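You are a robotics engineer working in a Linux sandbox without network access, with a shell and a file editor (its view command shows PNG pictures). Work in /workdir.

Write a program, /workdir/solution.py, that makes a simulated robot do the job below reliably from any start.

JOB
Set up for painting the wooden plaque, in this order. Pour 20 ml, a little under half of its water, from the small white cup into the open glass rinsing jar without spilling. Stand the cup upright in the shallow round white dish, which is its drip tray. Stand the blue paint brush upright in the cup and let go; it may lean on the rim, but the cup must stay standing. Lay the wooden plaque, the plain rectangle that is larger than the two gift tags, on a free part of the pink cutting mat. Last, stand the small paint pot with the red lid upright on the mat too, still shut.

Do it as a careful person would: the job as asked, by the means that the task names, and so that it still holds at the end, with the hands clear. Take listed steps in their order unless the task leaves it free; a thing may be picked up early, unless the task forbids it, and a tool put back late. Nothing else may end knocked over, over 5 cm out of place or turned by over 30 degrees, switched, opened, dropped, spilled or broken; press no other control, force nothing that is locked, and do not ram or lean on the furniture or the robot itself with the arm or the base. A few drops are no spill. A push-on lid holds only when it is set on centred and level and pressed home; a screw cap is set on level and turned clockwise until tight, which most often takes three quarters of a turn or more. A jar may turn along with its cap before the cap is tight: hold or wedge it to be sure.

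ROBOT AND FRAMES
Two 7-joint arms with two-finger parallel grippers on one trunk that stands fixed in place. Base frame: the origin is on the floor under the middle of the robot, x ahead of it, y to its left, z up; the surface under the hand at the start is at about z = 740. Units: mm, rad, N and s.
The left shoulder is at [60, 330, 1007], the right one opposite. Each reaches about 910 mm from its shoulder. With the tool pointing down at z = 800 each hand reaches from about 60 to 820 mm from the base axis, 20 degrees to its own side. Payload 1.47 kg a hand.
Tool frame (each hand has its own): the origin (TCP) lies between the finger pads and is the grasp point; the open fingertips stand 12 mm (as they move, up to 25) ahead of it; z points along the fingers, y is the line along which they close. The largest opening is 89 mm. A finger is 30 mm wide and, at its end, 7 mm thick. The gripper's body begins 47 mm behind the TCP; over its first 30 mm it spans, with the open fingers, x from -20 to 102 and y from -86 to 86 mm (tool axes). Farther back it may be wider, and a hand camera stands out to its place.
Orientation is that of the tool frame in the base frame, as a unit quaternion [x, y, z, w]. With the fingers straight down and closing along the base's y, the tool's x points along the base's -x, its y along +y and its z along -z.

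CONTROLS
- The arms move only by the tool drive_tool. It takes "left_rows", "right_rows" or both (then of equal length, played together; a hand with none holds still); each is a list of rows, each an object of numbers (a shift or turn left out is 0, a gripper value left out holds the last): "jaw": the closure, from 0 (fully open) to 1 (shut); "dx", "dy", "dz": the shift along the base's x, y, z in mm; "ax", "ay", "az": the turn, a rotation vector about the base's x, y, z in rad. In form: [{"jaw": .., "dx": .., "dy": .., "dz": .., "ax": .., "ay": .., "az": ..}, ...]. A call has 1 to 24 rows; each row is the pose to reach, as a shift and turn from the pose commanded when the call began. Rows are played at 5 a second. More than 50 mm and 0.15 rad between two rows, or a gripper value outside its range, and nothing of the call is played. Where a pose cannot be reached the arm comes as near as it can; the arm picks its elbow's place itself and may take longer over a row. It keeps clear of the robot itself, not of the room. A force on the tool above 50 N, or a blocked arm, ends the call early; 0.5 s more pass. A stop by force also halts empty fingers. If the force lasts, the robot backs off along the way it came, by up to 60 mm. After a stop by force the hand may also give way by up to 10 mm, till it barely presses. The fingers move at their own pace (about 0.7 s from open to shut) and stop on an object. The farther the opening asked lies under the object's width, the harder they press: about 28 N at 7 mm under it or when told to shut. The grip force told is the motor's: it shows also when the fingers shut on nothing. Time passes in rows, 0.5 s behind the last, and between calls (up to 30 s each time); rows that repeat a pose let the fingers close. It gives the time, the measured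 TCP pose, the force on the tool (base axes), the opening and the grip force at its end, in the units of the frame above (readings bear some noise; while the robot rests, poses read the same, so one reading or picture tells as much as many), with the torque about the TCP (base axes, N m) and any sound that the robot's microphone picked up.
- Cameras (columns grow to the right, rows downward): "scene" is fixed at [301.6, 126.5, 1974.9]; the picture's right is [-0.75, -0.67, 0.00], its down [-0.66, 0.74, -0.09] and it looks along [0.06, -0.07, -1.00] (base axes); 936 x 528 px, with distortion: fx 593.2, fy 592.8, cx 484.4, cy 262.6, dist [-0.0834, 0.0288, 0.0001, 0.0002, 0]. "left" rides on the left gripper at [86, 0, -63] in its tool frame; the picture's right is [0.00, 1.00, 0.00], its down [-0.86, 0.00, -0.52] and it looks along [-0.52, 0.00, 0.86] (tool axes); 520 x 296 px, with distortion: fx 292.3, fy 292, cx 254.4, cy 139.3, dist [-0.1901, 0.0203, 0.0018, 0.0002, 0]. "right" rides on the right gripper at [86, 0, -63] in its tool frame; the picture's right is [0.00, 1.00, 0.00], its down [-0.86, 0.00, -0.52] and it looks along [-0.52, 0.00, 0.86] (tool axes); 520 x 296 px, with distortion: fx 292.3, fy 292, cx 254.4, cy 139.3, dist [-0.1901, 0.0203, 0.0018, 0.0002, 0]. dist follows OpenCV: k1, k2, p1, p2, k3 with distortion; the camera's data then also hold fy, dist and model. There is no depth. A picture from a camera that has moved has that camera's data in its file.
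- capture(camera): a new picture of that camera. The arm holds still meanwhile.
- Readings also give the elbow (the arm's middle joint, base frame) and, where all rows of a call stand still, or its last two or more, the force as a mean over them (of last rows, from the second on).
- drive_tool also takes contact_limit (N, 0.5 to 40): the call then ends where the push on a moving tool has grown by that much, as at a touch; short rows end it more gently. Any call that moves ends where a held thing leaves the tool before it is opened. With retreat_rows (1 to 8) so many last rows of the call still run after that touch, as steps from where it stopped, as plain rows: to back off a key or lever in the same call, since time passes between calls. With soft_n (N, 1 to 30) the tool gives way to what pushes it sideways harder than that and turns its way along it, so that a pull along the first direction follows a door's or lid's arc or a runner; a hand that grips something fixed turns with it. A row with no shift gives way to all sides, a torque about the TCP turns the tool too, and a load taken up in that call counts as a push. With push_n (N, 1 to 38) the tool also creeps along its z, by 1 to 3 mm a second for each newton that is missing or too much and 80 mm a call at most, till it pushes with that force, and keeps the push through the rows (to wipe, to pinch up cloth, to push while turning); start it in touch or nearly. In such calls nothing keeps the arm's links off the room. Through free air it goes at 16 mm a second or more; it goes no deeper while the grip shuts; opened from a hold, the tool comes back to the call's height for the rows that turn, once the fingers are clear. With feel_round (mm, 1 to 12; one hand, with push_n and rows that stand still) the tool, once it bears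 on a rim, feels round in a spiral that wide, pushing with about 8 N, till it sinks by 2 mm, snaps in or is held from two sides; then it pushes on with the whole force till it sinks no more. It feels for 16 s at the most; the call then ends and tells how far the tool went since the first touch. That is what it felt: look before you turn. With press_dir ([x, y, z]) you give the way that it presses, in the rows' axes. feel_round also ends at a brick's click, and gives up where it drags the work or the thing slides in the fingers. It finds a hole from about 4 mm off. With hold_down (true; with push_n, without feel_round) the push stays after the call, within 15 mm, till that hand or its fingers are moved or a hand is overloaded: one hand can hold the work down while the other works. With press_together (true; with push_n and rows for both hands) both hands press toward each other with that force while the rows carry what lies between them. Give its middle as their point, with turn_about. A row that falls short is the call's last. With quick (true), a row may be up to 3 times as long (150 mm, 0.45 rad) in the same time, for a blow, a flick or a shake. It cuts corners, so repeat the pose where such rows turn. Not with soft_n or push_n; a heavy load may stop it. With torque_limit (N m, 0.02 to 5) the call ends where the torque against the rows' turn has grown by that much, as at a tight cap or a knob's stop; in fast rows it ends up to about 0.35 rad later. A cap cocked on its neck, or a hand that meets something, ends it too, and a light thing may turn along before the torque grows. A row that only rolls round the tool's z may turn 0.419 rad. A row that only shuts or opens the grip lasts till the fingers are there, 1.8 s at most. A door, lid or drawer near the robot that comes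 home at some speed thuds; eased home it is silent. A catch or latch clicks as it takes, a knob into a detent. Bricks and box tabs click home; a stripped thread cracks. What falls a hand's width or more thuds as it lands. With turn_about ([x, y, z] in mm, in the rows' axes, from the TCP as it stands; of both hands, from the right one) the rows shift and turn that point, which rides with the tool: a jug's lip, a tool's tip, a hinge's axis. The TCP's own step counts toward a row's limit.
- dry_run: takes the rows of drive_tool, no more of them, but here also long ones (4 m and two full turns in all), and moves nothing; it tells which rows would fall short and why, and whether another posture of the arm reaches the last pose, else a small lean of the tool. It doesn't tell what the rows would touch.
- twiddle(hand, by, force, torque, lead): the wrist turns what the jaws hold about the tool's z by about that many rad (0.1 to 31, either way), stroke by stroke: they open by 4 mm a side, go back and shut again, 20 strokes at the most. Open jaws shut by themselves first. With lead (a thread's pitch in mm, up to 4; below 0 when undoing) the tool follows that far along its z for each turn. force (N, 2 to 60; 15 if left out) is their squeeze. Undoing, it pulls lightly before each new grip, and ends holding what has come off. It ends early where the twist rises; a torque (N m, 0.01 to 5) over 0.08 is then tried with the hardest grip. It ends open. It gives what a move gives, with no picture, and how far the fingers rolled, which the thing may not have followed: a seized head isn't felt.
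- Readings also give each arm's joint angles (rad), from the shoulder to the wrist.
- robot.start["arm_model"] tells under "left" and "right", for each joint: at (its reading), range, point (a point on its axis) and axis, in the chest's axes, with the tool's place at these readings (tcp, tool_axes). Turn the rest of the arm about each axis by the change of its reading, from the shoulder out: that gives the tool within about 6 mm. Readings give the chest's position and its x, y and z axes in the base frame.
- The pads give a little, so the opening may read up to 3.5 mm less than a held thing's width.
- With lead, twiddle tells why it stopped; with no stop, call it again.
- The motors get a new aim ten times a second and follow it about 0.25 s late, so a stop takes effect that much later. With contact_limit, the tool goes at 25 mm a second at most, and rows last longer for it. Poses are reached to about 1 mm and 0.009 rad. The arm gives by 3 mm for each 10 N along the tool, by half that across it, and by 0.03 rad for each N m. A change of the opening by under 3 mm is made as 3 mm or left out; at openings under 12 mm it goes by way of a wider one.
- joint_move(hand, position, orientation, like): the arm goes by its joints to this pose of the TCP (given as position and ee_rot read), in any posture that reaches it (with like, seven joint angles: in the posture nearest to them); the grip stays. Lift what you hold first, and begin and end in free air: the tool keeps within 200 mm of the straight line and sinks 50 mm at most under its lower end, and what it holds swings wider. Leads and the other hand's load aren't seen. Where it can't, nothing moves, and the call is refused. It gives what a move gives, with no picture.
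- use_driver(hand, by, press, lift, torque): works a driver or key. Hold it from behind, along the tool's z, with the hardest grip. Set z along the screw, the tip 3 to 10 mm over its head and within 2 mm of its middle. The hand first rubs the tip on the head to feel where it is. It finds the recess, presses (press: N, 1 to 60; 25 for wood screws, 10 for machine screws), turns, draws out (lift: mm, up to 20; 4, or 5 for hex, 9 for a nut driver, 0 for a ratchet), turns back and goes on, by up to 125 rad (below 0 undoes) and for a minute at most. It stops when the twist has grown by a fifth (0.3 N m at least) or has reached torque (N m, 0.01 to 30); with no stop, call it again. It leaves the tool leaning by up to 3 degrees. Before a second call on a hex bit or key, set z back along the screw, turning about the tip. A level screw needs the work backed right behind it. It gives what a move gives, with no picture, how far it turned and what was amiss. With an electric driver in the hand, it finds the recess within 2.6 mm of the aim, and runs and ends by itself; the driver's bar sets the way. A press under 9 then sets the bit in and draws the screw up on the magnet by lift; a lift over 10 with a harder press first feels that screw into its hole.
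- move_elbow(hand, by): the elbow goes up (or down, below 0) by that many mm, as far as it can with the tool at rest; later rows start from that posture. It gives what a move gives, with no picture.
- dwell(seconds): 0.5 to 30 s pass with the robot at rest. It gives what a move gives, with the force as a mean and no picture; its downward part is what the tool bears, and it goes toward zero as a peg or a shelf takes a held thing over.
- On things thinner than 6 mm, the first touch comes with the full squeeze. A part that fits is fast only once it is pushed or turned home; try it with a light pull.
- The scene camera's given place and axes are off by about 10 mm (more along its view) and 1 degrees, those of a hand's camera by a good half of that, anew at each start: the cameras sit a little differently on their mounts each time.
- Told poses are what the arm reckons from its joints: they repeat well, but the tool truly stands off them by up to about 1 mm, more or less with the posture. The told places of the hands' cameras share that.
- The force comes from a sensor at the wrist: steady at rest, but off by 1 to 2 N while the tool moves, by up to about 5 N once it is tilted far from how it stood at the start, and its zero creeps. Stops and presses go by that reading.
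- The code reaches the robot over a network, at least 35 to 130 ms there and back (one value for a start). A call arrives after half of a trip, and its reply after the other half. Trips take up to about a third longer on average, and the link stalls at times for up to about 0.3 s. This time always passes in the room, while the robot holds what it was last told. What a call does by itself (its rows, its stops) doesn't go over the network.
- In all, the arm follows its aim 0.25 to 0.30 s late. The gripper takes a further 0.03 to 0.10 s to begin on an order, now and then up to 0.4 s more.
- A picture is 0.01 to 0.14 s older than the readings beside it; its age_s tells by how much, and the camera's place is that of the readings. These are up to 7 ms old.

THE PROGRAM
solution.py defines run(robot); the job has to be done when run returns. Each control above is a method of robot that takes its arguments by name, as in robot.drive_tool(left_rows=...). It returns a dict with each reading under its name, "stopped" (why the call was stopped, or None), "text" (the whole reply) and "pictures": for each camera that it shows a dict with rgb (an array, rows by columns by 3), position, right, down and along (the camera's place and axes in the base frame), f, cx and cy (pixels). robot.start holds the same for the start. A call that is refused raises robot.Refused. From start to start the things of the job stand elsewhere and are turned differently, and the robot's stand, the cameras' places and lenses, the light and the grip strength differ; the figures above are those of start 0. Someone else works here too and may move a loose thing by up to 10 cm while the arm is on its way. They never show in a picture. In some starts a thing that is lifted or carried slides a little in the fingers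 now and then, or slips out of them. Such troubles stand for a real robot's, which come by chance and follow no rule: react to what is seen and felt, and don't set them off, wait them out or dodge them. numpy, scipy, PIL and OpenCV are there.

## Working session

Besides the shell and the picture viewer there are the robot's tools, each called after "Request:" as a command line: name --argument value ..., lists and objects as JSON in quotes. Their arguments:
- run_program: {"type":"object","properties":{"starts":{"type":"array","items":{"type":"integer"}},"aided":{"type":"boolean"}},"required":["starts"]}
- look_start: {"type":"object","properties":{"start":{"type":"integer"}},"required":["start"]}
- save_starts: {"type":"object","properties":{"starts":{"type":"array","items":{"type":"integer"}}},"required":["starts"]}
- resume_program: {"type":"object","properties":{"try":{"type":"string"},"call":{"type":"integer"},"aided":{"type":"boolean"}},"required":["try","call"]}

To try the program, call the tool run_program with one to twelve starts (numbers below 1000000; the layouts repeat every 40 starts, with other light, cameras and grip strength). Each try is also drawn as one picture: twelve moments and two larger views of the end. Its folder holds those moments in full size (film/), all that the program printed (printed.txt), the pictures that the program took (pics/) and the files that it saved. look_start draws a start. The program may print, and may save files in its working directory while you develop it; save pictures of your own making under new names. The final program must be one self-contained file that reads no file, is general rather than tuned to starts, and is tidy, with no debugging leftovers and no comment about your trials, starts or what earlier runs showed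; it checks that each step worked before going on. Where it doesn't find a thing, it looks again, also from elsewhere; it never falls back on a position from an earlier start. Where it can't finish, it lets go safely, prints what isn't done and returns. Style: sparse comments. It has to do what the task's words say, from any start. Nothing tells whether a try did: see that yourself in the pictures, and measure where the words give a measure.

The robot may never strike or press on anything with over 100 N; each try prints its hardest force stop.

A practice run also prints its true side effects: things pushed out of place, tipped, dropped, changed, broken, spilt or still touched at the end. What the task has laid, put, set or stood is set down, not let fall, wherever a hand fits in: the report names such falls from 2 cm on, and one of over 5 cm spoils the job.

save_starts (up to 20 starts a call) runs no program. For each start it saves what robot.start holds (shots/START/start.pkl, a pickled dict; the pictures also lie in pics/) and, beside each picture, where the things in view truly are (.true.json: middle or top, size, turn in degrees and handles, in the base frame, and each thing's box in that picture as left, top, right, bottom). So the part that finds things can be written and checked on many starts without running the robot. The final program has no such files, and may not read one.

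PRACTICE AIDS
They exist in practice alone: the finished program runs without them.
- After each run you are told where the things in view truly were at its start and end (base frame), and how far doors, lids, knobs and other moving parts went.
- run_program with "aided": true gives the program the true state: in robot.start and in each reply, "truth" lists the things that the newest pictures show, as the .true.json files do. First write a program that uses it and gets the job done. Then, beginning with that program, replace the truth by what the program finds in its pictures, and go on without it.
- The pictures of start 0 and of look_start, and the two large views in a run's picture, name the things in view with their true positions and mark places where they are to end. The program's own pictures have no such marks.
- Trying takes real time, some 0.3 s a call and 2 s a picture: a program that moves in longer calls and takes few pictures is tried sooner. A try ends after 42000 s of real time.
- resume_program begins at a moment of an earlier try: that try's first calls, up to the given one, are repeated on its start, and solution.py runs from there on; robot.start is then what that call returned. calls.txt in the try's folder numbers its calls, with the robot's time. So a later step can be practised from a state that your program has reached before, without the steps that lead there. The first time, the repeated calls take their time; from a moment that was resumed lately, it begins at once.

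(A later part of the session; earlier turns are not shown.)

```bash
cd /workdir/dev; cat p1_vision.py
```

```text
"""Set up for painting: pour, stand the cup in the dish, brush in the cup, plaque and pot on the mat."""
from collections import namedtuple
from itertools import islice, product

import cv2
import numpy as np
from scipy import ndimage, optimize
from scipy.spatial.transform import Rotation

rad = np.radians
UP = np.array([0.0, 0.0, 1.0])

# Sizes in mm.
TABLE = 740.0
WORK_AREA = (110.0, 860.0, -680.0, 720.0)
Round = namedtuple("Round", "radius height")
ROUND = {"cup": Round(20.0, 60.0), "jar": Round(36.0, 85.0), "dish": Round(55.0, 24.0), "pot": Round(26.5, 42.0)}
CUP_BORE, CUP_DEPTH, JAR_MOUTH, DISH_FLOOR, MAT_TOP = 18.5, 56.5, 30.6, 8.0, 2.0
PLAQUE = (100.0, 65.0, 6.0)
BRUSH_LENGTH, BRUSH_AXIS, BRISTLES, BRUSH_HEAD = 184.0, 4.5, 21.5, 48.0

NAMES = ("cup", "jar", "dish", "brush", "plaque", "pot")
Sighting = namedtuple("Sighting", "at angle score")
SURE = {"cup": 0.7, "jar": 0.6, "dish": 0.65, "brush": 0.7, "plaque": 0.72, "pot": 0.7}

# Survey views: table point (y toward the hand's own side), distance, yaw and lean in degrees.
SURVEY = ((340, 370, 400, 20, 31), (340, 60, 400, 0, 31), (430, 140, 340, 90, 31), (400, 200, 330, 165, 5),
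          (400, 300, 330, 50, 0), (640, 230, 380, 20, 5))
CLOSE, FAR = 230.0, 370.0
CRUISE, FREE_AIR = 870.0, 1010.0

FULL_OPENING, WRIST, REACH = 89.0, 270.0, 695.0
WIDTH = {"cup": 40.0, "brush": 9.0, "plaque": 65.0, "pot": 53.0}
OPENING = {"cup": 75.0, "brush": 34.0, "plaque": 82.0, "pot": 80.0}
HOVER = {"cup": 80.0, "brush": 70.0, "plaque": 90.0, "pot": 80.0}
CUP_LEAN, BRUSH_SLANT = rad(40), rad(18)

CUP_LEVER, POUR_SWIVEL, CARRY_SWIVEL = 44.0, rad(3.5), rad(12)
LIP_BEYOND, POUR_ROWS = 10.0, 8
AMOUNT, SHORTFALL, TOP_UP, ML_PER_MM, HELD_BACK = 20.0, 2.2, 1.3, 1.1, 2.6


def wrapped(angle):
    return (angle + np.pi) % (2 * np.pi) - np.pi


def heading(angle):
    angle = np.asarray(angle, float)
    return np.stack([np.cos(angle), np.sin(angle), 0 * angle], -1)


def circle(count):
    return heading(np.arange(count) * 2 * np.pi / count)


def box(xs, ys, zs):
    return np.array([[x, y, z] for x in xs for y in ys for z in zs], float)


def tip_ahead(opening):
    """How far the fingertips stand ahead of the TCP."""
    return np.sqrt(55.0 ** 2 - (opening / 2 - 8.9) ** 2) - 30.0


def mean_of_known(values, axis=0):
    known = np.isfinite(values)
    count = known.sum(axis)
    return np.where(count > 0, np.where(known, values, 0).sum(axis) / np.maximum(count, 1), np.nan)


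# ---------------------------------------------------------------- pictures

class View:
    """A picture with its camera model and colour features; hidden pixels read as NaN."""

    def __init__(self, picture, mount=np.zeros(6)):
        self.rgb = picture["rgb"].astype(np.float32)
        self.told = (np.array(picture["position"], float),
                     np.array([picture["right"], picture["down"], picture["along"]], float).T)
        self.f = np.array([picture["f"], picture.get("fy", picture["f"])])
        self.c = np.array([picture["cx"], picture["cy"]])
        self.dist = np.array(picture.get("dist", np.zeros(5)), float)
        self.size = np.array(self.rgb.shape[1::-1])
        self.correct(mount)
        corners = np.array([[0, 0], [1, 0], [0, 1], [1, 1]]) * self.size
        self.widest = (self.unbend(corners) ** 2).sum(1).max()
        r, g, b = np.log(self.rgb + 12).transpose(2, 0, 1)
        wood = b[(b - r < -0.4) & (b < g)]
        self.maps = {"light": np.log(self.rgb.sum(2) + 36), "white": b - np.median(wood if wood.size else b),
                     "pale": b - r, "red": r - g, "pink": b - g, "grain": np.log(self.rgb[..., 1:].sum(2) + 24)}

    def correct(self, mount):
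        p, R = self.told
        self.p, self.R = p + R @ mount[:3], R @ Rotation.from_rotvec(mount[3:]).as_matrix()

    def bend(self, n):
        x, y = n[..., 0], n[..., 1]
        k1, k2, p1, p2, k3 = self.dist
        r = x * x + y * y
        g = 1 + r * (k1 + r * (k2 + r * k3))
        return np.stack([x * g + 2 * p1 * x * y + p2 * (r + 2 * x * x),
                         y * g + p1 * (r + 2 * y * y) + 2 * p2 * x * y], -1)

    def unbend(self, pixels):
        want = (pixels - self.c) / self.f
        n = want.copy()
        for _ in range(25):
            n = np.clip(n + want - self.bend(n), -1.5, 1.5)
        return n

    def flatten(self, points):
        q = (points - self.p) @ self.R
        return q[..., :2] / np.maximum(q[..., 2:], 1e-3)

    def project(self, points):
        n = self.flatten(points)
        inside = (n * n).sum(-1, keepdims=True) <= self.widest
        return np.where(inside, self.bend(np.clip(n, -2, 2)) * self.f + self.c, -99.0)

    def sample(self, points, name):
        pixels = self.project(points).astype(np.float32)
        rows = pixels.reshape(-1, pixels.shape[-2], 2)
        return cv2.remap(self.maps[name], rows, None, cv2.INTER_LINEAR, borderValue=np.nan).reshape(points.shape[:-1])

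    def hide(self, points):
        """Blank out the convex hull of the points."""
        hull = cv2.convexHull(np.clip(self.flatten(points), -1.3, 1.3).astype(np.float32))[:, 0]
        outline = np.concatenate([np.linspace(a, b, 8) for a, b in zip(hull, np.roll(hull, -1, 0))])
        mask = np.zeros(self.rgb.shape[:2], np.uint8)
        cv2.fillPoly(mask, [np.round(self.bend(outline) * self.f + self.c).astype(np.int32)], 1)
        for plane in self.maps.values():
            plane[mask > 0] = np.nan

    def hide_fingers(self, p, R, opening, margin=1.5):
        tip, inner = tip_ahead(opening) + margin, opening / 2 - margin
        for side in (-1, 1):
            for half, thick, zs in ((16, 7, (tip, -45)), (16, 16, (tip - 20, -45)), (16, 36, (tip - 45, -45))):
                ys = side * np.array([inner, inner + thick + 2 * margin])
                self.hide(p + box((-half - margin, half + margin), ys, zs) @ R.T)

    def grain_size(self, point):
        """Millimetres that one pixel covers at the point."""
        return np.linalg.norm(point - self.p) / self.f[0]


def plane_grid(area, z, step):
    x, y = np.meshgrid(np.arange(area[0], area[1], step), np.arange(area[2], area[3], step), indexing="ij")
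    return np.stack([x, y, np.full_like(x, z)], -1)


class Plan:
    """The part of a level plane that a view sees, as a top view."""

    def __init__(self, view, z, finest=1.0):
        coarse = plane_grid(WORK_AREA, z, 10.0)
        steep = view.p[2] - z > 0.45 * np.linalg.norm(coarse - view.p, axis=-1)
        seen = coarse[np.isfinite(view.sample(coarse, "light")) & steep]
        self.empty = len(seen) < 12
        if not self.empty:
            low, high = seen.min(0) - 10, seen.max(0) + 10
            self.step = max(finest, 0.9 * (view.p[2] - z) / view.f[0])
            self.view = view
            self.points = plane_grid((low[0], high[0], low[1], high[1]), z, self.step)

    def __getitem__(self, name):
        return self.view.sample(self.points, name)

    def shifted(self, plane, offset):
        """For each cell, the value that lies the offset away from it."""
        move = np.array([[1, 0, offset[1] / self.step], [0, 1, offset[0] / self.step]])
        return cv2.warpAffine(plane, move, plane.shape[::-1], flags=cv2.INTER_LINEAR | cv2.WARP_INVERSE_MAP,
                              borderValue=np.nan)

    def peaks(self, score, least, count=3):
        score = np.nan_to_num(score, nan=-9.0)
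        tops = np.argwhere((score == ndimage.maximum_filter(score, int(30 / self.step))) & (score > least))
        return sorted(map(tuple, tops), key=lambda cell: -score[cell])[:count]


# ---------------------------------------------------------------- camera mount

def table_texture(view, points):
    plane = view.sample(points, "grain")
    known = np.isfinite(plane) & (plane > np.log(90))
    plane, weight = np.where(known, plane, 0), known.astype(np.float32)
    fine, broad = (cv2.GaussianBlur(plane, (0, 0), s) / (cv2.GaussianBlur(weight, (0, 0), s) + 1e-6) for s in (0.8, 5))
    return np.where(known, np.clip(fine - broad, -0.12, 0.12), 0).astype(np.float32), known


def match_patches(views, reach, half=18, step=1.25):
    """Pairs of table points that show the same patch in two views, weighted by direction."""
    points = plane_grid(WORK_AREA, TABLE, step)
    textures = [table_texture(view, points) for view in views]
    wide, found = half + reach, []
    for a, (first, known_a) in enumerate(textures):
        for b, (second, known_b) in enumerate(textures[:a]):
            both = cv2.erode((known_a & known_b).astype(np.uint8), np.ones((2 * half + 9,) * 2), borderValue=0)
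            for i, j in np.argwhere(both[wide:-wide:16, wide:-wide:16]) * 16 + wide:
                fit = cv2.matchTemplate(second[i - wide:i + wide + 1, j - wide:j + wide + 1],
                                        first[i - half:i + half + 1, j - half:j + half + 1], cv2.TM_CCOEFF_NORMED)
                k, l = np.unravel_index(fit.argmax(), fit.shape)
                if fit[k, l] < 0.7 or min(k, l) == 0 or max(k, l) == 2 * reach:
                    continue
                n = fit[k - 1:k + 2, l - 1:l + 2].astype(float)
                mixed = (n[2, 2] + n[0, 0] - n[0, 2] - n[2, 0]) / 4
                curve = -np.array([[n[2, 1] + n[0, 1] - 2 * n[1, 1], mixed], [mixed, n[1, 2] + n[1, 0] - 2 * n[1, 1]]])
                sharp, axes = np.linalg.eigh(curve)
                if sharp[0] > 1e-3:
                    fine = np.linalg.solve(curve, [(n[2, 1] - n[0, 1]) / 2, (n[1, 2] - n[1, 0]) / 2]).clip(-1, 1)
                    shift = np.r_[fine + [k - reach, l - reach], 0] * step
                    weight = (axes * np.sqrt(np.minimum(sharp / 0.15, 1))).T
                    found.append((a, b, points[i, j], points[i, j] + shift, weight))
    return found


def calibrate(views):
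    """The mount correction that makes one camera's views agree on the table, or None."""
    mount = np.zeros(6)

    def cameras(index):
        return np.array([v.p for v in views])[index], np.array([v.R for v in views])[index]

    def on_table(index, rays):
        p, R = cameras(index)
        d = np.einsum("nij,nj->ni", R, rays)
        return (p + d * ((TABLE - p[:, 2]) / d[:, 2])[:, None])[:, :2]

    def misfit(guess):
        for view in views:
            view.correct(guess)
        gaps = np.einsum("nij,nj->ni", weights, on_table(a, rays_a) - on_table(b, rays_b))
        return np.r_[gaps.ravel(), guess[:3] / 10, guess[3:] / 0.02]

    for reach in (22, 4):
        found = match_patches(views, reach)
        if len(found) < 60:
            return None
        a, b, points_a, points_b, weights = map(np.array, zip(*found))
        rays_a, rays_b = (np.einsum("ni,nij->nj", points - cameras(index)[0], cameras(index)[1])
                          for index, points in ((a, points_a), (b, points_b)))
        for scale in (3.0, 0.7):
            mount = optimize.least_squares(misfit, mount, loss="cauchy", f_scale=scale,
                                           x_scale=[1, 1, 1, 0.003, 0.003, 0.003]).x
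        spread = np.median(np.abs(misfit(mount)))
    return mount if spread < 0.7 else None


# ---------------------------------------------------------------- finding things

def ring_cues(name, blur):
    """What holds all round a rim: (feature, radius that reads higher, radius that reads lower, by how much)."""
    r = ROUND[name].radius
    return {"cup": [("white", r - 0.7, r - 2.2 - 1.5 * blur, 0.2), ("white", r - 0.7, None, 0.1),
                    ("pale", 10.0, None, -0.3)],
            "jar": [("light", JAR_MOUTH + side * (1.5 + 1.8 * blur), JAR_MOUTH, 0.2) for side in (-1, 1)],
            "dish": [("white", r - 2 - blur, r + 2 + blur, 0.3), ("pale", r - 15, None, -0.3)],
            "pot": [("red", r - 2 - blur, None, 0.7), ("red", r - 2 - blur, r + 12, 0.25)]}[name]


def edge_offsets(profiles, offsets, width, ridge=False):
    """Where each profile falls most steeply, or has its darkest line, and how strongly."""
    step = offsets[1] - offsets[0]
    slope = ndimage.gaussian_filter1d(profiles, width / step, axis=-1, order=1, mode="nearest", truncate=2.5)
    slope *= width / step
    response = np.nan_to_num(np.gradient(slope, axis=-1) * width / step if ridge else -slope, nan=-9.0)
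    best = np.clip(response.argmax(-1), 1, len(offsets) - 2)
    before, top, after = (np.take_along_axis(response, best[..., None] + k, -1)[..., 0] for k in (-1, 0, 1))
    good = (top >= before) & (top >= after) & (np.minimum(before, after) > -1)
    fine = np.clip((after - before) / np.maximum(2 * (2 * top - before - after), 1e-9), -1, 1)
    return offsets[best] + fine * step, np.where(good, top, 0.0)


def fit_rim(view, name, centre):
    """Refine the centre of a level rim; gives it with the share of the rim that fits."""
    feature, radius, sign = {"cup": ("white", CUP_BORE, -1), "jar": ("light", JAR_MOUTH, 1),
                             "dish": ("white", ROUND["dish"].radius, 1), "pot": ("red", ROUND["pot"].radius, 1)}[name]
    blur, spokes = view.grain_size(centre), circle(90)
    away = (centre - view.p) / (view.p[2] - centre[2])
    if name == "pot":
        spokes = spokes[spokes @ away > -0.04]
    for reach in (3 + 2 * blur, 1 + 2 * blur):
        offsets = np.linspace(-reach, reach, 41)
        profiles = sign * view.sample(centre + spokes[:, None] * (radius + offsets)[:, None], feature)
        found, strength = edge_offsets(profiles, offsets, max(0.8 * blur, 0.5), name == "jar")
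        good = strength > 0.025
        if good.sum() < 15:
            return centre, 0.0
        fit = optimize.least_squares(lambda d: np.r_[spokes[good, :2] @ d[:2] + d[2] - found[good], d[2]],
                                     np.zeros(3), loss="cauchy", f_scale=0.5 * blur)
        centre = centre + np.r_[fit.x[:2], 0]
    return centre, (np.abs(fit.fun[:-1]) < 0.4 + 0.6 * blur).sum() / len(spokes)


def find_round(view, name, base):
    """Sightings of an upright round thing, by the middle of its top."""
    plan = Plan(view, base + ROUND[name].height)
    if plan.empty:
        return []
    cues = [(plan[feature], *rest) for feature, *rest in ring_cues(name, plan.step)]
    votes = []
    for spoke in circle(28):
        each = [(plan.shifted(plane, spoke * high) - plan.shifted(plane, spoke * low)) / size if low else
                (plan.shifted(plane, spoke * high) - size) / 0.1 for plane, high, low, size in cues]
        votes.append(np.clip(np.min(each, 0), -0.3, 1))
    votes = np.array(votes)
    score = np.nansum(votes, 0) / np.maximum(np.isfinite(votes).sum(0), 22)
    sightings = []
    for cell in plan.peaks(score, 0.3):
        centre, share = fit_rim(view, name, plan.points[cell])
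        if share > 0.3 and np.linalg.norm(centre - plan.points[cell]) < 8:
            sightings.append(Sighting(centre, 0.0, (score[cell] + share) / 2))
    return sightings


def off_wood(view, points):
    """How far the colour is toward the pink of the mat or the green of the card on it."""
    return np.clip(2 * view.sample(points, "pink"), 0, 0.4) + np.clip(-4 * view.sample(points, "red"), 0, 0.3)


def plaque_outline(angle, count):
    """Points along the plaque's four sides, from its middle, with their outward normals."""
    along, across = heading(angle), heading(angle + np.pi / 2)
    spread = np.linspace(-0.42, 0.42, count)[:, None]
    sides = [(s * n, s * n * depth / 2 + spread * length * t)
             for n, t, depth, length in ((along, across, PLAQUE[0], PLAQUE[1]), (across, along, PLAQUE[1], PLAQUE[0]))
             for s in (-1, 1)]
    return np.array([points for _, points in sides]), np.array([np.tile(n, (count, 1)) for n, _ in sides])


def fit_plaque(view, centre, angle):
    blur = view.grain_size(centre)
    for reach in (9.0, 4.0, 1.5 + 2 * blur):
        points, normals = plaque_outline(angle, 16)
        offsets = np.linspace(-reach, reach, 41)
        lines = centre + points[:, :, None] + normals[:, :, None] * offsets[:, None]
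        found, strength = edge_offsets(view.sample(lines, "white") - 2 * off_wood(view, lines), offsets, max(blur, 0.7))
        good = strength > 0.02
        if good.sum() < 16:
            return Sighting(centre, angle, 0.0)
        terms = np.concatenate([normals[..., :2], np.cross(points, normals)[..., 2:] / 50], -1)
        step = optimize.least_squares(lambda d: np.r_[terms[good] @ d - found[good], 0.05 * d], np.zeros(3),
                                      loss="cauchy", f_scale=1.0).x
        centre, angle = centre + np.r_[step[:2], 0], angle + step[2] / 50
    shares = (good & (np.abs(terms @ step - found) < 1.5 + blur)).mean(1)
    return Sighting(centre, angle, (shares.mean() + shares.min()) / 2)


def find_plaque(view, base):
    """Sightings of the plaque lying flat, by the middle of its top and the heading of its long side."""
    plan = Plan(view, base + PLAQUE[2], 2.0)
    if plan.empty:
        return []
    grain, pale, red = (cv2.GaussianBlur(plan[name], (3, 3), 0.7) for name in ("grain", "pale", "red"))
    plane = grain - cv2.GaussianBlur(off_wood(view, plan.points), (3, 3), 0.7)
    wooden = np.where(np.isfinite(pale), (pale > -0.8) & (pale < -0.1) & (red > -0.05) & (red < 0.3), 0.6)
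    inside = cv2.blur(wooden.astype(np.float32), (int(50 / plan.step) | 1,) * 2)
    angles, scores = rad(np.arange(0, 180, 6)), []
    for angle in angles:
        points, normals = plaque_outline(angle, 4)
        sides = []
        for side, normal in zip(points, normals[:, 0]):
            edge = np.clip((plan.shifted(plane, -4 * normal) - plan.shifted(plane, 4 * normal)) / 0.12, -1, 1)
            edge = np.nan_to_num(edge, nan=0.2)
            sides.append(np.mean([np.nan_to_num(plan.shifted(edge, point)) for point in side], 0))
        scores.append((np.mean(sides, 0) + np.min(sides, 0)) / 2)
    scores = np.array(scores)
    score = scores.max(0) * inside
    fits = [(fit_plaque(view, plan.points[cell], angles[scores[:, cell[0], cell[1]].argmax()]), score[cell])
            for cell in plan.peaks(score, 0.3)]
    return [fit._replace(score=(fit.score + coarse) / 2) for fit, coarse in fits if fit.score > 0.3]


def find_brush(view):
    """Sightings of the lying brush, by its middle and the heading of its bristles."""
    plan = Plan(view, TABLE + BRUSH_AXIS)
    if plan.empty:
        return []
    red = plan["red"]
    known = np.isfinite(red)
    teal = np.where(known, -red, -1).astype(np.float32)
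    span = cv2.getStructuringElement(cv2.MORPH_ELLIPSE, (int(18 / plan.step) | 1,) * 2)
    thin = teal - cv2.morphologyEx(teal, cv2.MORPH_OPEN, span)
    mask = known & (thin > 0.12) & (teal > 0.02) & (plan["pale"] > -0.1)
    labels, _ = ndimage.label(mask, np.ones((3, 3)))
    sightings = []
    for label in np.argsort(-np.bincount(labels.ravel())[1:])[:4] + 1:
        points = plan.points[labels == label]
        if len(points) * plan.step ** 2 > 150:
            centre = points.mean(0)
            axis = np.linalg.svd(points - centre, full_matrices=False)[2][0]
            if np.ptp(points @ axis) > 50:
                sightings.append(fit_brush(view, centre, np.arctan2(axis[1], axis[0])))
    return [s for s in sightings if s.score > 0.3]


def fit_brush(view, centre, angle):
    blur = view.grain_size(centre)
    run, across = np.arange(-170.0, 170.0, 0.5), np.linspace(-9, 9, 37)
    for _ in range(2):
        axis, side = heading(angle), heading(angle + np.pi / 2)
        teal = -view.sample(centre + run[::4, None, None] * axis + across[:, None] * side, "red")
        weight = np.clip(np.nan_to_num(teal, nan=0) - np.nan_to_num(teal, nan=9).max(1, keepdims=True) * 0.3, 0, None)
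        good = np.isfinite(teal).all(1) & (np.nan_to_num(teal).max(1) > 0.04) & (np.abs(run[::4]) < 90)
        if good.sum() < 15:
            return Sighting(centre, angle, 0.0)
        middles = (weight[good] * across).sum(1) / weight[good].sum(1)
        line = optimize.least_squares(lambda d: d[0] + d[1] * run[::4][good] / 50 - middles, np.zeros(2),
                                      loss="cauchy", f_scale=0.5).x
        centre, angle = centre + line[0] * side, angle + line[1] / 50
    best = Sighting(centre, angle, 0.0)
    for turn in (angle, angle + np.pi):
        ferrule, score = brush_marks(view, centre, heading(turn), run)
        if score > best.score:
            best = Sighting(centre + (ferrule[1] + BRISTLES - BRUSH_LENGTH / 2) * heading(turn), turn, score)
    return best


def brush_marks(view, origin, axis, run):
    """Where along a line the brush's ferrule begins and ends, and how much the line looks like the brush."""
    line, blur = origin + run[:, None] * axis, view.grain_size(origin)
    red, pale, white = (view.sample(line, name) for name in ("red", "pale", "white"))
    teal = np.clip(-(red + 0.05) / 0.1, -1, 1)
    metal = np.clip(np.minimum((pale + 0.35) / 0.15, (red + 0.15) / 0.1), -1, 1)
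    brown = np.clip(np.minimum(red - 0.12, -white - 0.15) / 0.1, -1, 1)

    def over(values, start, end):
        sums = np.r_[0, np.cumsum(np.nan_to_num(values))]
        first, last = (np.clip(np.arange(len(run)) + int(2 * d), 0, len(run)) for d in (start, end))
        return (sums[last] - sums[first]) / (2 * (end - start))

    joint, tail = BRISTLES - BRUSH_HEAD, BRISTLES - BRUSH_LENGTH
    score = (2 * over(teal, tail + 20, joint) + 2 * over(metal, joint + 1, -1) + 2 * over(brown, 1, 15)
             - over(np.clip(teal, 0, 1), tail - 20, tail - 3)) / 6
    ends = run[score.argmax()] + np.array([joint, 0.0])
    for k, profile in enumerate((-red, white)):
        near = np.abs(run - ends[k]) < 8
        if near.sum() > 16:
            edge, strength = edge_offsets(profile[near], run[near], max(blur, 0.8))
            ends[k] = edge if strength > 0.04 else ends[k]
    return ends, score.max()


def find(view, name, base=TABLE):
    """Sightings of a thing that rests at the given height, the best first."""
    if name == "brush":
        sightings = find_brush(view)
    else:
        sightings = find_plaque(view, base) if name == "plaque" else find_round(view, name, base)
    return sorted(sightings, key=lambda s: -s.score)
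```

```bash
cd /workdir/dev; cat p2_measure.py p3_motion.py; cat tail.py; cat pours.py; cat multi.py
```

```text
# ---------------------------------------------------------------- measuring

def water_depth(view, rim, axis, spokes):
    """How far below the rim the cup's wall turns cool in colour, where the water begins; None if unclear."""
    depths = np.arange(5.0, CUP_DEPTH - 3, 0.25)
    wall = rim + spokes[:, None] * CUP_BORE - depths[:, None] * axis
    sight = view.p - wall
    opening = wall + sight * (depths / (sight @ axis))[..., None]
    pale = np.where(np.linalg.norm(opening - rim, axis=-1) < CUP_BORE - 1, view.sample(wall, "pale"), np.nan)
    warmth = np.r_[0, -np.cumsum(np.nan_to_num(mean_of_known(np.diff(pale))))]
    depth, strength = edge_offsets(warmth, depths, 0.8)
    return float(depth) if strength > 0.012 else None


def fit_held_rim(view, frame, rim):
    """The middle of the held cup's rim, searched for round a guess, and the share of the rim that fits."""
    guesses = rim + box(np.arange(-9, 9.1, 1), np.arange(-3, 3.1, 1), np.arange(-30, 9, 1.5)) @ frame.T
    spokes, axis = circle(48) @ frame.T, frame[:, 2]
    bright, dim = (view.sample(guesses[:, None] + spokes * r, "white") for r in (CUP_BORE + 0.8, CUP_BORE - 1.2))
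    rim = guesses[np.nansum(np.clip(np.minimum(bright - dim, bright) / 0.3, -1, 1), 1).argmax()]
    for reach in (2.5, 1.5):
        spokes, offsets = circle(120) @ frame.T, np.linspace(-reach, reach, 41)
        found, strength = edge_offsets(-view.sample(rim + spokes[:, None] * (CUP_BORE + offsets)[:, None], "white"),
                                       offsets, 0.35)
        good = strength > 0.02
        if good.sum() < 30:
            return rim, 0.0
        rays = rim + spokes[good] * (CUP_BORE + found[good])[:, None] - view.p

        def misfit(middle):
            hits = view.p + rays * ((middle - view.p) @ axis / (rays @ axis))[:, None]
            return np.linalg.norm(hits - middle, axis=1) - CUP_BORE

        fit = optimize.least_squares(misfit, rim, loss="cauchy", f_scale=0.1)
        rim = fit.x
    return rim, (np.abs(fit.fun) < 0.3).sum() / len(spokes)


def tilt_to_leave(depth):
    """The tilt that empties the cup down to a depth below the rim; a little is held back at the lip."""
    x = np.linspace(-1, 1, 201)
    tilts = rad(np.arange(10, 85, 0.25))
    water = np.clip(CUP_DEPTH - np.tan(tilts)[:, None] * (x + 1) * CUP_BORE, 0, None)
    depths = CUP_DEPTH - np.average(water, 1, np.sqrt(1 - x * x))
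    return np.interp(depth + HELD_BACK, depths, tilts)


def standing_brush(views, rim):
    """The axis of a brush that leans in the cup, as points from its foot up, and how well the views show it."""
    run = np.linspace(0, BRUSH_LENGTH, 24)[:, None]
    lines = np.array([rim - CUP_DEPTH * UP - way * foot + run * (way * np.sin(tilt) + UP * np.cos(tilt))
                      for way in circle(120) for foot in (12, 17) for tilt in rad(np.arange(20, 36, 1.5))])
    scores = [mean_of_known(np.clip(-view.sample(lines[:, 9:21], "red") / 0.15, -1, 1), 1) for view in views]
    score = np.nan_to_num(np.min(scores, 0), nan=-1)
    return lines[score.argmax()], score.max()


def bare_mat(view, points):
    red, pink = view.sample(points, "red"), view.sample(points, "pink")
    return (red > 0.33) & (pink > 0.15) & (pink > 0.35 * red)


def free_spots(views, outline, angles):
    """Places on the bare mat for an outline, as (middle, angle, margin all round)."""
    step, area = 2.0, (WORK_AREA[0], WORK_AREA[1] + 200, *WORK_AREA[2:])
    points = plane_grid(area, TABLE + MAT_TOP, step)
    bare = ndimage.binary_closing(np.any([bare_mat(view, points) for view in views], 0), iterations=2)
    room = ndimage.distance_transform_edt(bare) * step
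    cells = np.argwhere(room[::2, ::2] > np.linalg.norm(outline, axis=1).min()) * 2
    spots = []
    for angle in angles:
        turned = Rotation.from_rotvec(UP * angle).apply(outline)[:, :2] / step
        margins = ndimage.map_coordinates(room, (cells[:, None] + turned).transpose(2, 0, 1), order=1).min(1)
        spots += [(points[i, j], angle, margin) for (i, j), margin in zip(cells, margins) if margin > 4]
    return spots


# ---------------------------------------------------------------- moving

class Snag(Exception):
    """Something that keeps a step from going on."""


class OutOfReach(Snag):
    pass


class Moved(Snag):
    pass


class Slipped(Snag):
    def __init__(self, name, place):
        super().__init__(f"the {name} slipped out of the fingers")
        self.name, self.place = name, place


class Pose(namedtuple("Pose", "p yaw lean")):
    """A TCP pose. The camera is on the hand's front; a positive lean points the fingers to the front."""

    @property
    def R(self):
        return (Rotation.from_rotvec(UP * self.yaw).as_matrix() @ np.diag([-1.0, 1, -1])
                @ Rotation.from_rotvec([0, self.lean, 0]).as_matrix())

    @property
    def front(self):
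        return -heading(self.yaw)

    def point(self, local):
        return self.p + np.asarray(local) @ self.R.T

    def local(self, point):
        return (point - self.p) @ self.R

    def shifted(self, by):
        return self._replace(p=self.p + by)

    def aside(self, by):
        return self.shifted(by * self.R[:, 1])

    def at_height(self, z):
        return self.shifted(UP * (z - self.p[2]))

    def gap_to(self, other):
        return np.abs(self.point(np.eye(3) * 100) - other.point(np.eye(3) * 100)).max()


def holding(local, point, yaw, lean):
    """The pose that brings a point of the tool frame to a point of the room."""
    pose = Pose(np.zeros(3), yaw, lean)
    return pose.shifted(point - pose.point(local))


def between(start, goal, step, turn, pivot=np.zeros(3)):
    """Evenly spaced poses up to the goal, along which the pivot goes straight."""
    a, b = (np.r_[pose.point(pivot), pose.yaw, pose.lean] for pose in (start, goal))
    angle = np.hypot(*(b - a)[3:])
    count = int(max((np.linalg.norm((b - a)[:3]) + angle * np.linalg.norm(pivot)) / step, angle / turn)) + 1
    return [holding(pivot, q[:3], *q[3:]) for q in np.linspace(a, b, count + 1)[1:]]


def hand_shape(opening):
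    """Points over the fingers, the gripper, its camera and the wrist, in the tool frame."""
    tip, half = tip_ahead(opening), opening / 2
    parts = [box((-15, 0, 15), (side * half, side * (half + thick)), [tip - back])
             for side in (-1, 1) for thick, back in ((7, 0), (11, 20), (22, 40), (36, 55))]
    parts.append(box((-20, 20), np.linspace(-1, 1, 7) * max(60, half + 42), (-47, -77)))
    parts.append(box((60, 102), (-45, 0, 45), (-47, -85)))
    parts += [circle(12) * 52 + UP * z for z in (-90, -130, -170, -210, -250)]
    return np.concatenate(parts)


def body(name, at, angle):
    """Points over a thing that stands or lies as sighted."""
    if name in ROUND:
        radius, height = ROUND[name]
        return np.concatenate([at + circle(12) * radius - down * UP for down in (0, height)])
    if name == "plaque":
        corners = box(np.linspace(-0.5, 0.5, 4), (-0.5, 0.5), (-1, 0)) * PLAQUE
    else:
        corners = box(np.linspace(-0.5, 0.5, 9) * BRUSH_LENGTH, (-5, 5), (-4, 4))
    return at + Rotation.from_rotvec(UP * angle).apply(corners)


def clearance(points, posts):
    """The least gap between points and upright cylinders, given as rows of x, y, top and radius."""
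    beside = np.linalg.norm(points[:, None, :2] - posts[:, :2], axis=-1) - posts[:, 3]
    return np.maximum(beside, points[:, None, 2] - posts[:, 2]).min()


Load = namedtuple("Load", "name shape width source")


class Hand:
    def __init__(self, robot, side):
        start = robot.start
        self.robot, self.side, self.sign = robot, side, 1 if side == "left" else -1
        self.pose, self.load, self.mount = Pose(np.zeros(3), 0.0, 0.0), None, None
        self.read(start)
        camera = View(start["pictures"][side])
        self.eye, self.axes = (camera.p - self.pose.p) @ self.R, self.R.T @ camera.R
        self.shoulder = start["chest position"] + np.dot(start["arm_model"][side]["point"][0], start["chest axes"])
        self.rest = Pose(self.shoulder + [230, self.sign * 250, 50], self.sign * rad(110), 0.0)
        self.ready = Pose(self.shoulder + [340, self.sign * -60, 40], self.sign * rad(75), 0.0)

    def place(self, p, R):
        turn = wrapped(np.arctan2(-R[0, 1], R[1, 1]) - self.pose.yaw)
        self.pose, self.R = Pose(np.array(p, float), self.pose.yaw + turn, np.arctan2(R[2, 0], -R[2, 2])), R

    def read(self, reply):
        self.place(reply[self.side + "_position"], Rotation.from_quat(reply[self.side + "_ee_rot"]).as_matrix())
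        self.opening = reply[self.side + "_width"]

    def rows(self, poses):
        rows, turn = [], np.zeros(3)
        for pose in poses:
            short = Rotation.from_matrix(pose.R @ self.R.T).as_rotvec()
            lap = 2 * np.pi * short / max(np.linalg.norm(short), 1e-9)
            turn = min((short + k * lap for k in (-1, 0, 1)), key=lambda v: np.linalg.norm(v - turn))
            rows.append(dict(zip(("dx", "dy", "dz", "ax", "ay", "az"), np.r_[pose.p - self.pose.p, turn].tolist())))
        return {self.side + "_rows": rows}

    def can_follow(self, poses):
        path = [pose for a, b in zip([self.pose, *poses], poses) for pose in between(a, b, 400, 0.9)]
        try:
            return "would fall short" not in self.robot.dry_run(**self.rows(path))["text"]
        except self.robot.Refused:
            return False

    def follow(self, path, touch=None):
        """Play the poses. With a touch force, tells whether a touch ended them."""
        options = {"contact_limit": touch} if touch else {}
        for first in range(0, len(path), 24):
            part = path[first:first + 24]
            reply = self.robot.drive_tool(**self.rows(part), **options)
            self.read(reply)
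            if self.load and not self.grips(self.load.width):
                load, self.load = self.load, None
                raise Slipped(load.name, self.pose.point(load.shape.mean(0)))
            if reply["stopped"]:
                if touch:
                    return True
                raise Snag(f"the {self.side} arm was stopped: {reply['stopped']}")
            if self.pose.gap_to(part[-1]) > 7:
                raise Snag(f"the {self.side} arm fell short")
        return False

    def move(self, *goals, step=None, touch=None, pivot=np.zeros(3)):
        gentle = self.load and self.load.name == "cup"
        step, turn = step or (20 if gentle else 30 if self.load else 44), 0.08 if gentle else 0.125
        path = [pose for a, b in zip([self.pose, *goals], goals) for pose in between(a, b, step, turn, pivot)]
        return self.follow(path, touch)

    def feel_down(self, pose):
        """Down to about a pose, gently at the last; gives how far above it the touch came, or None."""
        self.move(pose.at_height(self.pose.p[2]))
        if self.move(pose.shifted(8 * UP), step=10, touch=4) or self.move(pose.shifted(-6 * UP), step=2.5, touch=3):
            return self.pose.p[2] - pose.p[2]
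        return None

    def open_to(self, opening):
        jaw = float(np.clip(1 - opening / FULL_OPENING, 0, 1))
        self.read(self.robot.drive_tool(**{self.side + "_rows": [{"jaw": jaw}]}))

    def grips(self, width):
        return width - 5.5 < self.opening < width + 4

    def fold(self, pose):
        """Through free air to a pose, into a posture with the elbow high and the joints mid-range."""
        bearing = self.bearing(pose.p)
        like = np.array([-self.sign * bearing, 0, 0, 2.0, 0, 1.4, self.sign * (pose.yaw - bearing) - np.pi])
        reply = self.robot.joint_move(hand=self.side, position=pose.p.tolist(), like=like.tolist(),
                                      orientation=Rotation.from_matrix(pose.R).as_quat().tolist())
        self.pose = pose
        self.read(reply)

    def straighten(self):
        """Take out any sideways tilt that a stop has left."""
        self.read(self.robot.dwell(seconds=0.5))
        turn = Rotation.from_matrix(self.pose.R @ self.R.T).as_rotvec()
        count = int(np.linalg.norm(turn) / 0.1 + 0.85)
        if count:
            rows = [dict(zip(("ax", "ay", "az"), row.tolist())) for row in np.linspace(0, turn, count + 1)[1:]]
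            self.read(self.robot.drive_tool(**{self.side + "_rows": rows}))

    def bearing(self, place):
        return np.arctan2(place[1] - self.shoulder[1], place[0] - self.shoulder[0])

    def view(self, masked=True):
        picture = self.robot.capture(camera=self.side)["pictures"][self.side]
        view = View(picture) if self.mount is None else View(picture, self.mount)
        eye, axes = view.told
        self.place(eye - axes @ self.axes.T @ self.eye, axes @ self.axes.T)
        if masked:
            view.hide_fingers(self.pose.p, self.R, self.opening, 9 if self.mount is None else 1.5)
            if self.load:
                view.hide(self.pose.point(self.load.shape))
        return view

    def looking(self, target, distance, yaw, lean):
        return holding(self.eye + self.axes[:, 2] * distance, target, yaw, lean)

    def shape(self, opening=None):
        shape = hand_shape(opening or self.opening)
        return np.concatenate([shape, self.load.shape]) if self.load else shape

    def stretch(self, pose):
        return np.linalg.norm(pose.point([0, 0, -WRIST]) - self.shoulder)

    def room(self, poses, shape, posts):
        """The least gap that the poses leave to the posts; none if they overstretch the arm."""
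        if max(map(self.stretch, poses)) > REACH:
            return 0.0
        return min(clearance(pose.point(shape), posts) for pose in poses)

    def strain(self, pose):
        """How awkward a pose is: stretched or cramped, near an end of the wrist's range, or far from the present."""
        twist = self.sign * (pose.yaw - self.bearing(pose.p))
        return (max(abs(self.stretch(pose) - 460) - 170, 0) / 3 + 15 * max(abs(twist - np.pi) - 2.3, 0)
                + 2 * abs(twist - 1.6) + 3 * abs(pose.yaw - self.pose.yaw))

    def yaws(self, place, phase=0.0, period=rad(15)):
        """The yaws of a period that the wrist may manage at a place."""
        middle = self.bearing(place) + self.sign * np.pi
        yaws = phase + period * np.arange(-60, 61)
        return yaws[np.abs(yaws - middle) < np.pi + 0.3]


# ======== dev instrumentation
import pickle, time, traceback, functools
np.set_printoptions(precision=1, suppress=True, linewidth=200)
LOG = open("log.txt", "w"); SHOTS = []; DEPTH = [0]; CLOCK = [0.0]; TRUTH = {}
TN = {'cup': 'cup of clean water', 'jar': 'rinsing jar', 'dish': 'bead dish', 'pot': 'paint pot lid', 'plaque': 'wooden plaque', 'brush': 'paint brush'}
def fmt(x):
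    if isinstance(x, Pose): return f"<{x.p.round().astype(int)} y{np.degrees(x.yaw):.0f} l{np.degrees(x.lean):.0f}>"
    if isinstance(x, Sighting): return f"S({x.at} a{np.degrees(x.angle):.0f} s{x.score:.2f})"
    if isinstance(x, Hand): return x.side[0].upper()
    if isinstance(x, (View, Job)): return ""
    if isinstance(x, dict): return "{" + ",".join(f"{k}:{fmt(v)}" for k, v in x.items()) + "}"
    if isinstance(x, (list, tuple)): return "[" + " ".join(map(fmt, x)) + "]" if len(x) < 5 else f"[{len(x)}..{fmt(x[-1])}]"
    if isinstance(x, np.ndarray): return str(x) if x.size < 7 else f"arr{x.shape}"
    if isinstance(x, (float, np.floating)): return f"{x:.2f}"
    return str(x)
def log(*a): print(f"{CLOCK[0]:6.1f}", " " * DEPTH[0] + " ".join(map(str, a)), file=LOG, flush=True)
def trace(owner, name, args=True, enter=False):
    f = owner[name] if isinstance(owner, dict) else getattr(owner, name)
    def g(*a, **k):
        s = name + ("(" + " ".join(fmt(x) for x in a) + (fmt(k) if k else "") + ")" if args else "")
        if enter: log(">", s)
        DEPTH[0] += 1
        try: r = f(*a, **k)
        except Exception as e:
            DEPTH[0] -= 1; log("!!", s, repr(e)); raise
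        DEPTH[0] -= 1
        if not enter or r is not None: log(s if not enter else "< " + name, "=", fmt(r))
        return r
    owner.__setitem__(name, g) if isinstance(owner, dict) else setattr(owner, name, g)
for n in "survey locate take lower recover read_level tip_cup pour_and_stand stand_cup shift_brush stand_brush brush_stands put_on_mat on_mat review".split(): trace(Job, n, enter=True)
for n in "note confirm cup_in_hand brush_in_hand spots_on_mat".split(): trace(Job, n)
trace(Job, "approach", False)
for n in "water_depth fit_held_rim standing_brush calibrate tilt_to_leave".split(): trace(globals(), n, False)
class Spy:
    def __init__(s, robot): s.r = robot; s.start = robot.start; s.Refused = robot.Refused; s.job = None
    def __getattr__(s, name):
        def call(**k):
            t0 = time.time(); r = getattr(s.r, name)(**k); CLOCK[0] = r.get("time_s", CLOCK[0])
            if name == "capture":
                cam = k["camera"]; h = getattr(s.job, cam, None)
                SHOTS.append(dict(tag=traceback.extract_stack()[-3].name + "/" + traceback.extract_stack()[-4].name, cam=cam, pic=r["pictures"][cam], truth=r.get("truth"),
                                  **(dict(p=h.pose.p, R=h.R, w=h.opening, mount=h.mount, pose=tuple(h.pose)) if h else {})))
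                moved = []
                for t in r.get("truth") or []:
                    c = np.array(t.get("centre", t.get("top")), float); o = TRUTH.get(t["name"])
                    if o is not None and t["name"] in TN.values() and (np.linalg.norm(c - o[0]) > 1.5 or abs(t["tilt"] - o[1]) > 1):
                        moved.append(f"{t['name']}@{c} tilt{t['tilt']} yaw{t['yaw']}" + (f" rel{h.pose.local(c)}" if h and h.load else ""))
                    TRUTH[t["name"]] = c, t.get("tilt", 0)
                log("pic", len(SHOTS) - 1, cam, *moved)
            elif name == "dry_run":
                if "would fall short" in r["text"]: log("dry no:", r["text"].replace("\n", " | ")[:230])
            else:
                side = "left" if "left_rows" in k or k.get("hand") == "left" else "right"; rows = k.get(side + "_rows", [])
                log(name[:5], side[0].upper(), len(rows), k.get("contact_limit", ""), np.array(r[side + "_position"]), "w", r[side + "_width"], "l%.2f" % np.degrees((lambda R: np.arctan2(R[2, 0], -R[2, 2]))(Rotation.from_quat(r[side + "_ee_rot"]).as_matrix())), "j", np.array(r[side + "_joint angles"]),
                    *(["F", r[side + "_ft_force"], r["stopped"][:90]] if r["stopped"] else []), *[l for l in r["text"].split("\n") if "sound" in l or "hear" in l], f"{time.time() - t0:.0f}s" if time.time() - t0 > 5 else "")
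            return r
        return call
_init = Job.__init__
def _keep(self, robot): robot.job = self; _init(self, robot)
Job.__init__ = _keep
_run = run
def run(robot):
    try: _run(Spy(robot))
    except Exception:
        log(traceback.format_exc()); print(traceback.format_exc()[-600:])
    finally: pickle.dump(SHOTS, open("shots.pkl", "wb"))
import re,sys,glob,numpy as np
for d in sorted(glob.glob(sys.argv[1])):
    L=open(d+'/log.txt').read().split('\n'); dep=[]; rec=None; out=[]
    for i,l in enumerate(L):
        m=re.search(r'water_depth = ([\d.]+)',l)
        if m:
            dep.append(float(m[1]))
            if rec and 'end' in rec and len(dep)==rec['n']+2:
                print(d[-11:],f"grasp {rec['g']:.2f} want {rec['want']:.1f} end {rec['end']:.2f} tilt {rec['g']-rec['end']:.2f} pitch {rec['p']}  depth {np.mean(dep[rec['n']-2:rec['n']]):.2f} -> {np.mean(dep[-2:]):.2f} yaw {rec['yaw']}"); rec=None
        if '< take' in l and ' w 4' in L[i-1] or '< take' in l and ' w 39' in L[i-1]: rec=dict(g=float(re.search(r' l(-?[\d.]+)',L[i-1])[1]),n=len(dep),p=[])
        if rec:
            if 'tilt_to' in l: rec['want']=np.degrees(float(l.split('=')[1]))
            if 'fit_held_rim' in l: rec['p'].append(l.split()[-2])
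            if 'approach' in l and 'want' in rec and 'yaw' not in rec: rec['yaw']=re.search(r' y(-?\d+)',l)[1]
            m=re.search(r'drive R 24 .* l(-[\d.]+)',l)
            if m and 'end' not in rec: rec['end']=float(m[1])
import sys,pickle,numpy as np,cv2
ims=[]
for a in sys.argv[2:]:
    run,idx=a.split(':'); S=pickle.load(open(f'/workdir/runs/{run}/shots.pkl','rb'))
    for i in map(int,idx.split(',')):
        s=S[i]; im=cv2.resize(s['pic']['rgb'][...,::-1],(520,296)).copy(); cv2.putText(im,f"{run} {i} {s['cam']} {s['tag']}",(4,14),0,.45,(0,255,255),1); ims.append(im)
c=min(3,len(ims))
while len(ims)%c: ims.append(ims[0]*0)
cv2.imwrite(sys.argv[1],np.vstack([np.hstack(ims[i:i+c]) for i in range(0,len(ims),c)]))
```

```bash
cd /workdir/runs/026_start55; cat printed.txt | tail -30; ls film pics | head -100; grep -n "^ *\(10[0-9]\|11[0-9]\)\." log.txt | cut -c1-200
```

```text
Setback: the brush slipped out of the fingers
Done; about 22.1 ml poured.
film:
00_0s.png
01_21s.png
02_52s.png
03_77s.png
04_94s.png
05_117s.png
06_140s.png
07_169s.png
08_202s.png
09_227s.png
10_269s.png
11_311s.png

pics:
000_left.json
000_left.png
000_right.json
000_right.png
000_scene.json
000_scene.png
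006_left.json
006_left.png
009_left.json
009_left.png
013_left.json
013_left.png
016_left.json
016_left.png
020_left.json
020_left.png
023_left.json
023_left.png
031_right.json
031_right.png
034_right.json
034_right.png
038_right.json
038_right.png
041_right.json
041_right.png
045_right.json
045_right.png
048_right.json
048_right.png
053_right.json
053_right.png
057_right.json
057_right.png
060_right.json
060_right.png
063_right.json
063_right.png
068_right.json
068_right.png
071_right.json
071_right.png
073_right.json
073_right.png
075_right.json
075_right.png
079_right.json
079_right.png
080_right.json
080_right.png
082_right.json
082_right.png
083_right.json
083_right.png
087_right.json
087_right.png
091_right.json
091_right.png
092_right.json
092_right.png
096_right.json
096_right.png
103_right.json
103_right.png
107_right.json
107_right.png
110_right.json
110_right.png
117_right.json
117_right.png
120_right.json
120_right.png
129_right.json
129_right.png
143_right.json
143_right.png
146_right.json
146_right.png
155_right.json
155_right.png
158_right.json
158_right.png
159_right.json
159_right.png
163_right.json
90: 101.5    drive R 17  [ 271.7 -260.   880.1] w 39.9 l40.16 j [ 0.2 -0.3 -0.3  2.7  0.4  1.3 -2.6] 6s
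91: 101.5   approach = [<[ 271 -260  880] y-45 l40> <[ 236 -225  870] y-45 l40> <[ 240 -228  870] y-45 l-25>]
92: 101.5    pic 20 right cup of clean water@[ 269. -257.  871.] tilt0 yaw96.0 rel[-2.8  0.2  9.6]
93: 101.5   confirm( R jar [ 226.8 -212.8  825. ]) = [ 226.7 -212.4  825. ]
94: 101.5    pic 21 right
95: 101.5    fit_held_rim = [[ 269.1 -255.3  901.1] 0.56]
96: 101.5   cup_in_hand( R 0.06) = [[ 17.5   1.7 -13.2] 0.70]
97: 105.4   drive R 15  [ 242.1 -229.1  877.6] w 39.9 l9.77 j [ 0.3 -0.8  0.1  3.   0.3  1.1 -2.2] 24s
98: 105.4    pic 22 right cup of clean water@[ 243. -230.  868.] tilt30 yaw91.0 rel[-2.9  0.   9.2]
99: 105.4   confirm( R jar [ 226.7 -212.4  825. ]) = [ 226.2 -211.7  825. ]
100: 105.4    pic 23 right
101: 105.4    fit_held_rim = [[ 232.3 -217.2  893.6] 0.41]
102: 105.4   cup_in_hand( R 0.06) = [[ 17.4   1.8 -13.3] 0.70]
103: 111.0   drive R 24  [ 239.8 -227.8  869.4] w 39.9 l-24.61 j [ 0.4 -1.1  0.7  3.1  0.2  1.  -1.7] 72s
104: 113.7   drive R 10  [ 236.5 -224.5  870.4] w 39.9 l39.99 j [ 0.3 -0.4 -0.3  2.8  0.4  1.3 -2.5] 26s
105: 113.7  > stand_cup( R)
106: 113.7    pic 24 right cup of clean water@[ 233. -221.  861.] tilt0 yaw96.0 rel[-2.2 -0.  10.4]
107: 113.7    fit_held_rim = [[ 233.6 -219.6  891.6] 0.55]
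108: 113.7   cup_in_hand( R 0.21) = [[ 17.5   1.6 -13.1] 0.70]
109: 117.0    drive R 12  [ 388.4 -207.1  836.3] w 39.5 l40.28 j [ 0.3  0.2 -0.3  2.3  0.6  1.3 -2.7] 
110: 117.0   approach = [<[ 389 -207  837] y-45 l40> <[ 389 -207  787] y-45 l40>]
111: 117.0    pic 25 right cup of clean water@[ 386. -205.  827.] tilt0 yaw91.0 rel[-3.6 -0.2  9.2]
112: 117.0   confirm( R dish [ 386.4 -202.8  764. ]) = [ 385.9 -201.7  764. ]
113: 117.0    pic 26 right
114: 117.0    fit_held_rim = [[ 386.1 -203.   857.4] 0.47]
115: 117.0   cup_in_hand( R 0.21) = [[ 16.8   1.8 -13.7] 0.70]
116: 117.0   > lower( R <[ 388 -206  787] y-45 l40> 12)
117: 118.1    drive R 1  [ 388.5 -206.1  836.4] w 39.5 l39.53 j [ 0.3  0.2 -0.3  2.3  0.6  1.3 -2.7] 
```

```bash
cd /workdir/dev; python multi.py /tmp/m.png 026_start55:20,22,24,25,28,29; cat ../runs/026_start55/calls.txt | sed -n 60,75p | cut -c1-200; python pours.py '../runs/026*'
```

```text
60 94.3 s capture
61 95.6 s drive_tool
62 95.7 s capture
63 97.2 s drive_tool
64 97.2 s capture
65 97.4 s dry_run
66 101.5 s drive_tool
67 101.5 s capture
68 101.7 s capture
69 105.4 s drive_tool
70 105.5 s capture
71 105.5 s capture
72 111.0 s drive_tool
73 113.7 s drive_tool
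74 113.8 s capture
75 113.9 s dry_run
026_start18 grasp 39.92 want 64.2 end -24.69 tilt 64.61 pitch ['799.7]', '829.6]', '901.1]', '893.5]', '890.9]', '858.3]']  depth 16.00 -> 33.47 yaw -45
026_start42 grasp 40.20 want 64.2 end -23.75 tilt 63.95 pitch ['800.8]', ']', ']', '893.2]', '890.3]', '858.4]']  depth 16.02 -> 31.09 yaw -45
026_start42 grasp 39.78 want 65.3 end -25.15 tilt 64.93 pitch ['808.8]', '838.6]', '900.5]', '893.7]', '891.1]', '857.6]']  depth 31.09 -> 35.64 yaw -30
026_start44 grasp 39.88 want 64.7 end -25.95 tilt 65.83 pitch ['800.4]', '830.7]', '899.9]', '892.7]', '891.2]', '858.4]']  depth 16.15 -> 36.34 yaw -60
026_start55 grasp 40.18 want 64.7 end -24.61 tilt 64.79 pitch ['800.2]', '830.1]', '901.1]', '893.6]', '891.6]', '857.4]']  depth 16.16 -> 36.27 yaw -45
026_start58 grasp 40.05 want 64.2 end -24.95 tilt 65.00 pitch ['800.8]', '831.5]', '900.4]', '892.7]', '891.9]', '857.8]']  depth 16.05 -> 37.27 yaw -45
026_start59 grasp 40.25 want 64.7 end -26.78 tilt 67.03 pitch ['800.7]', '830.4]', '899.9]', '893.1]', '890.8]', ']']  depth 16.23 -> 31.74 yaw -60
```

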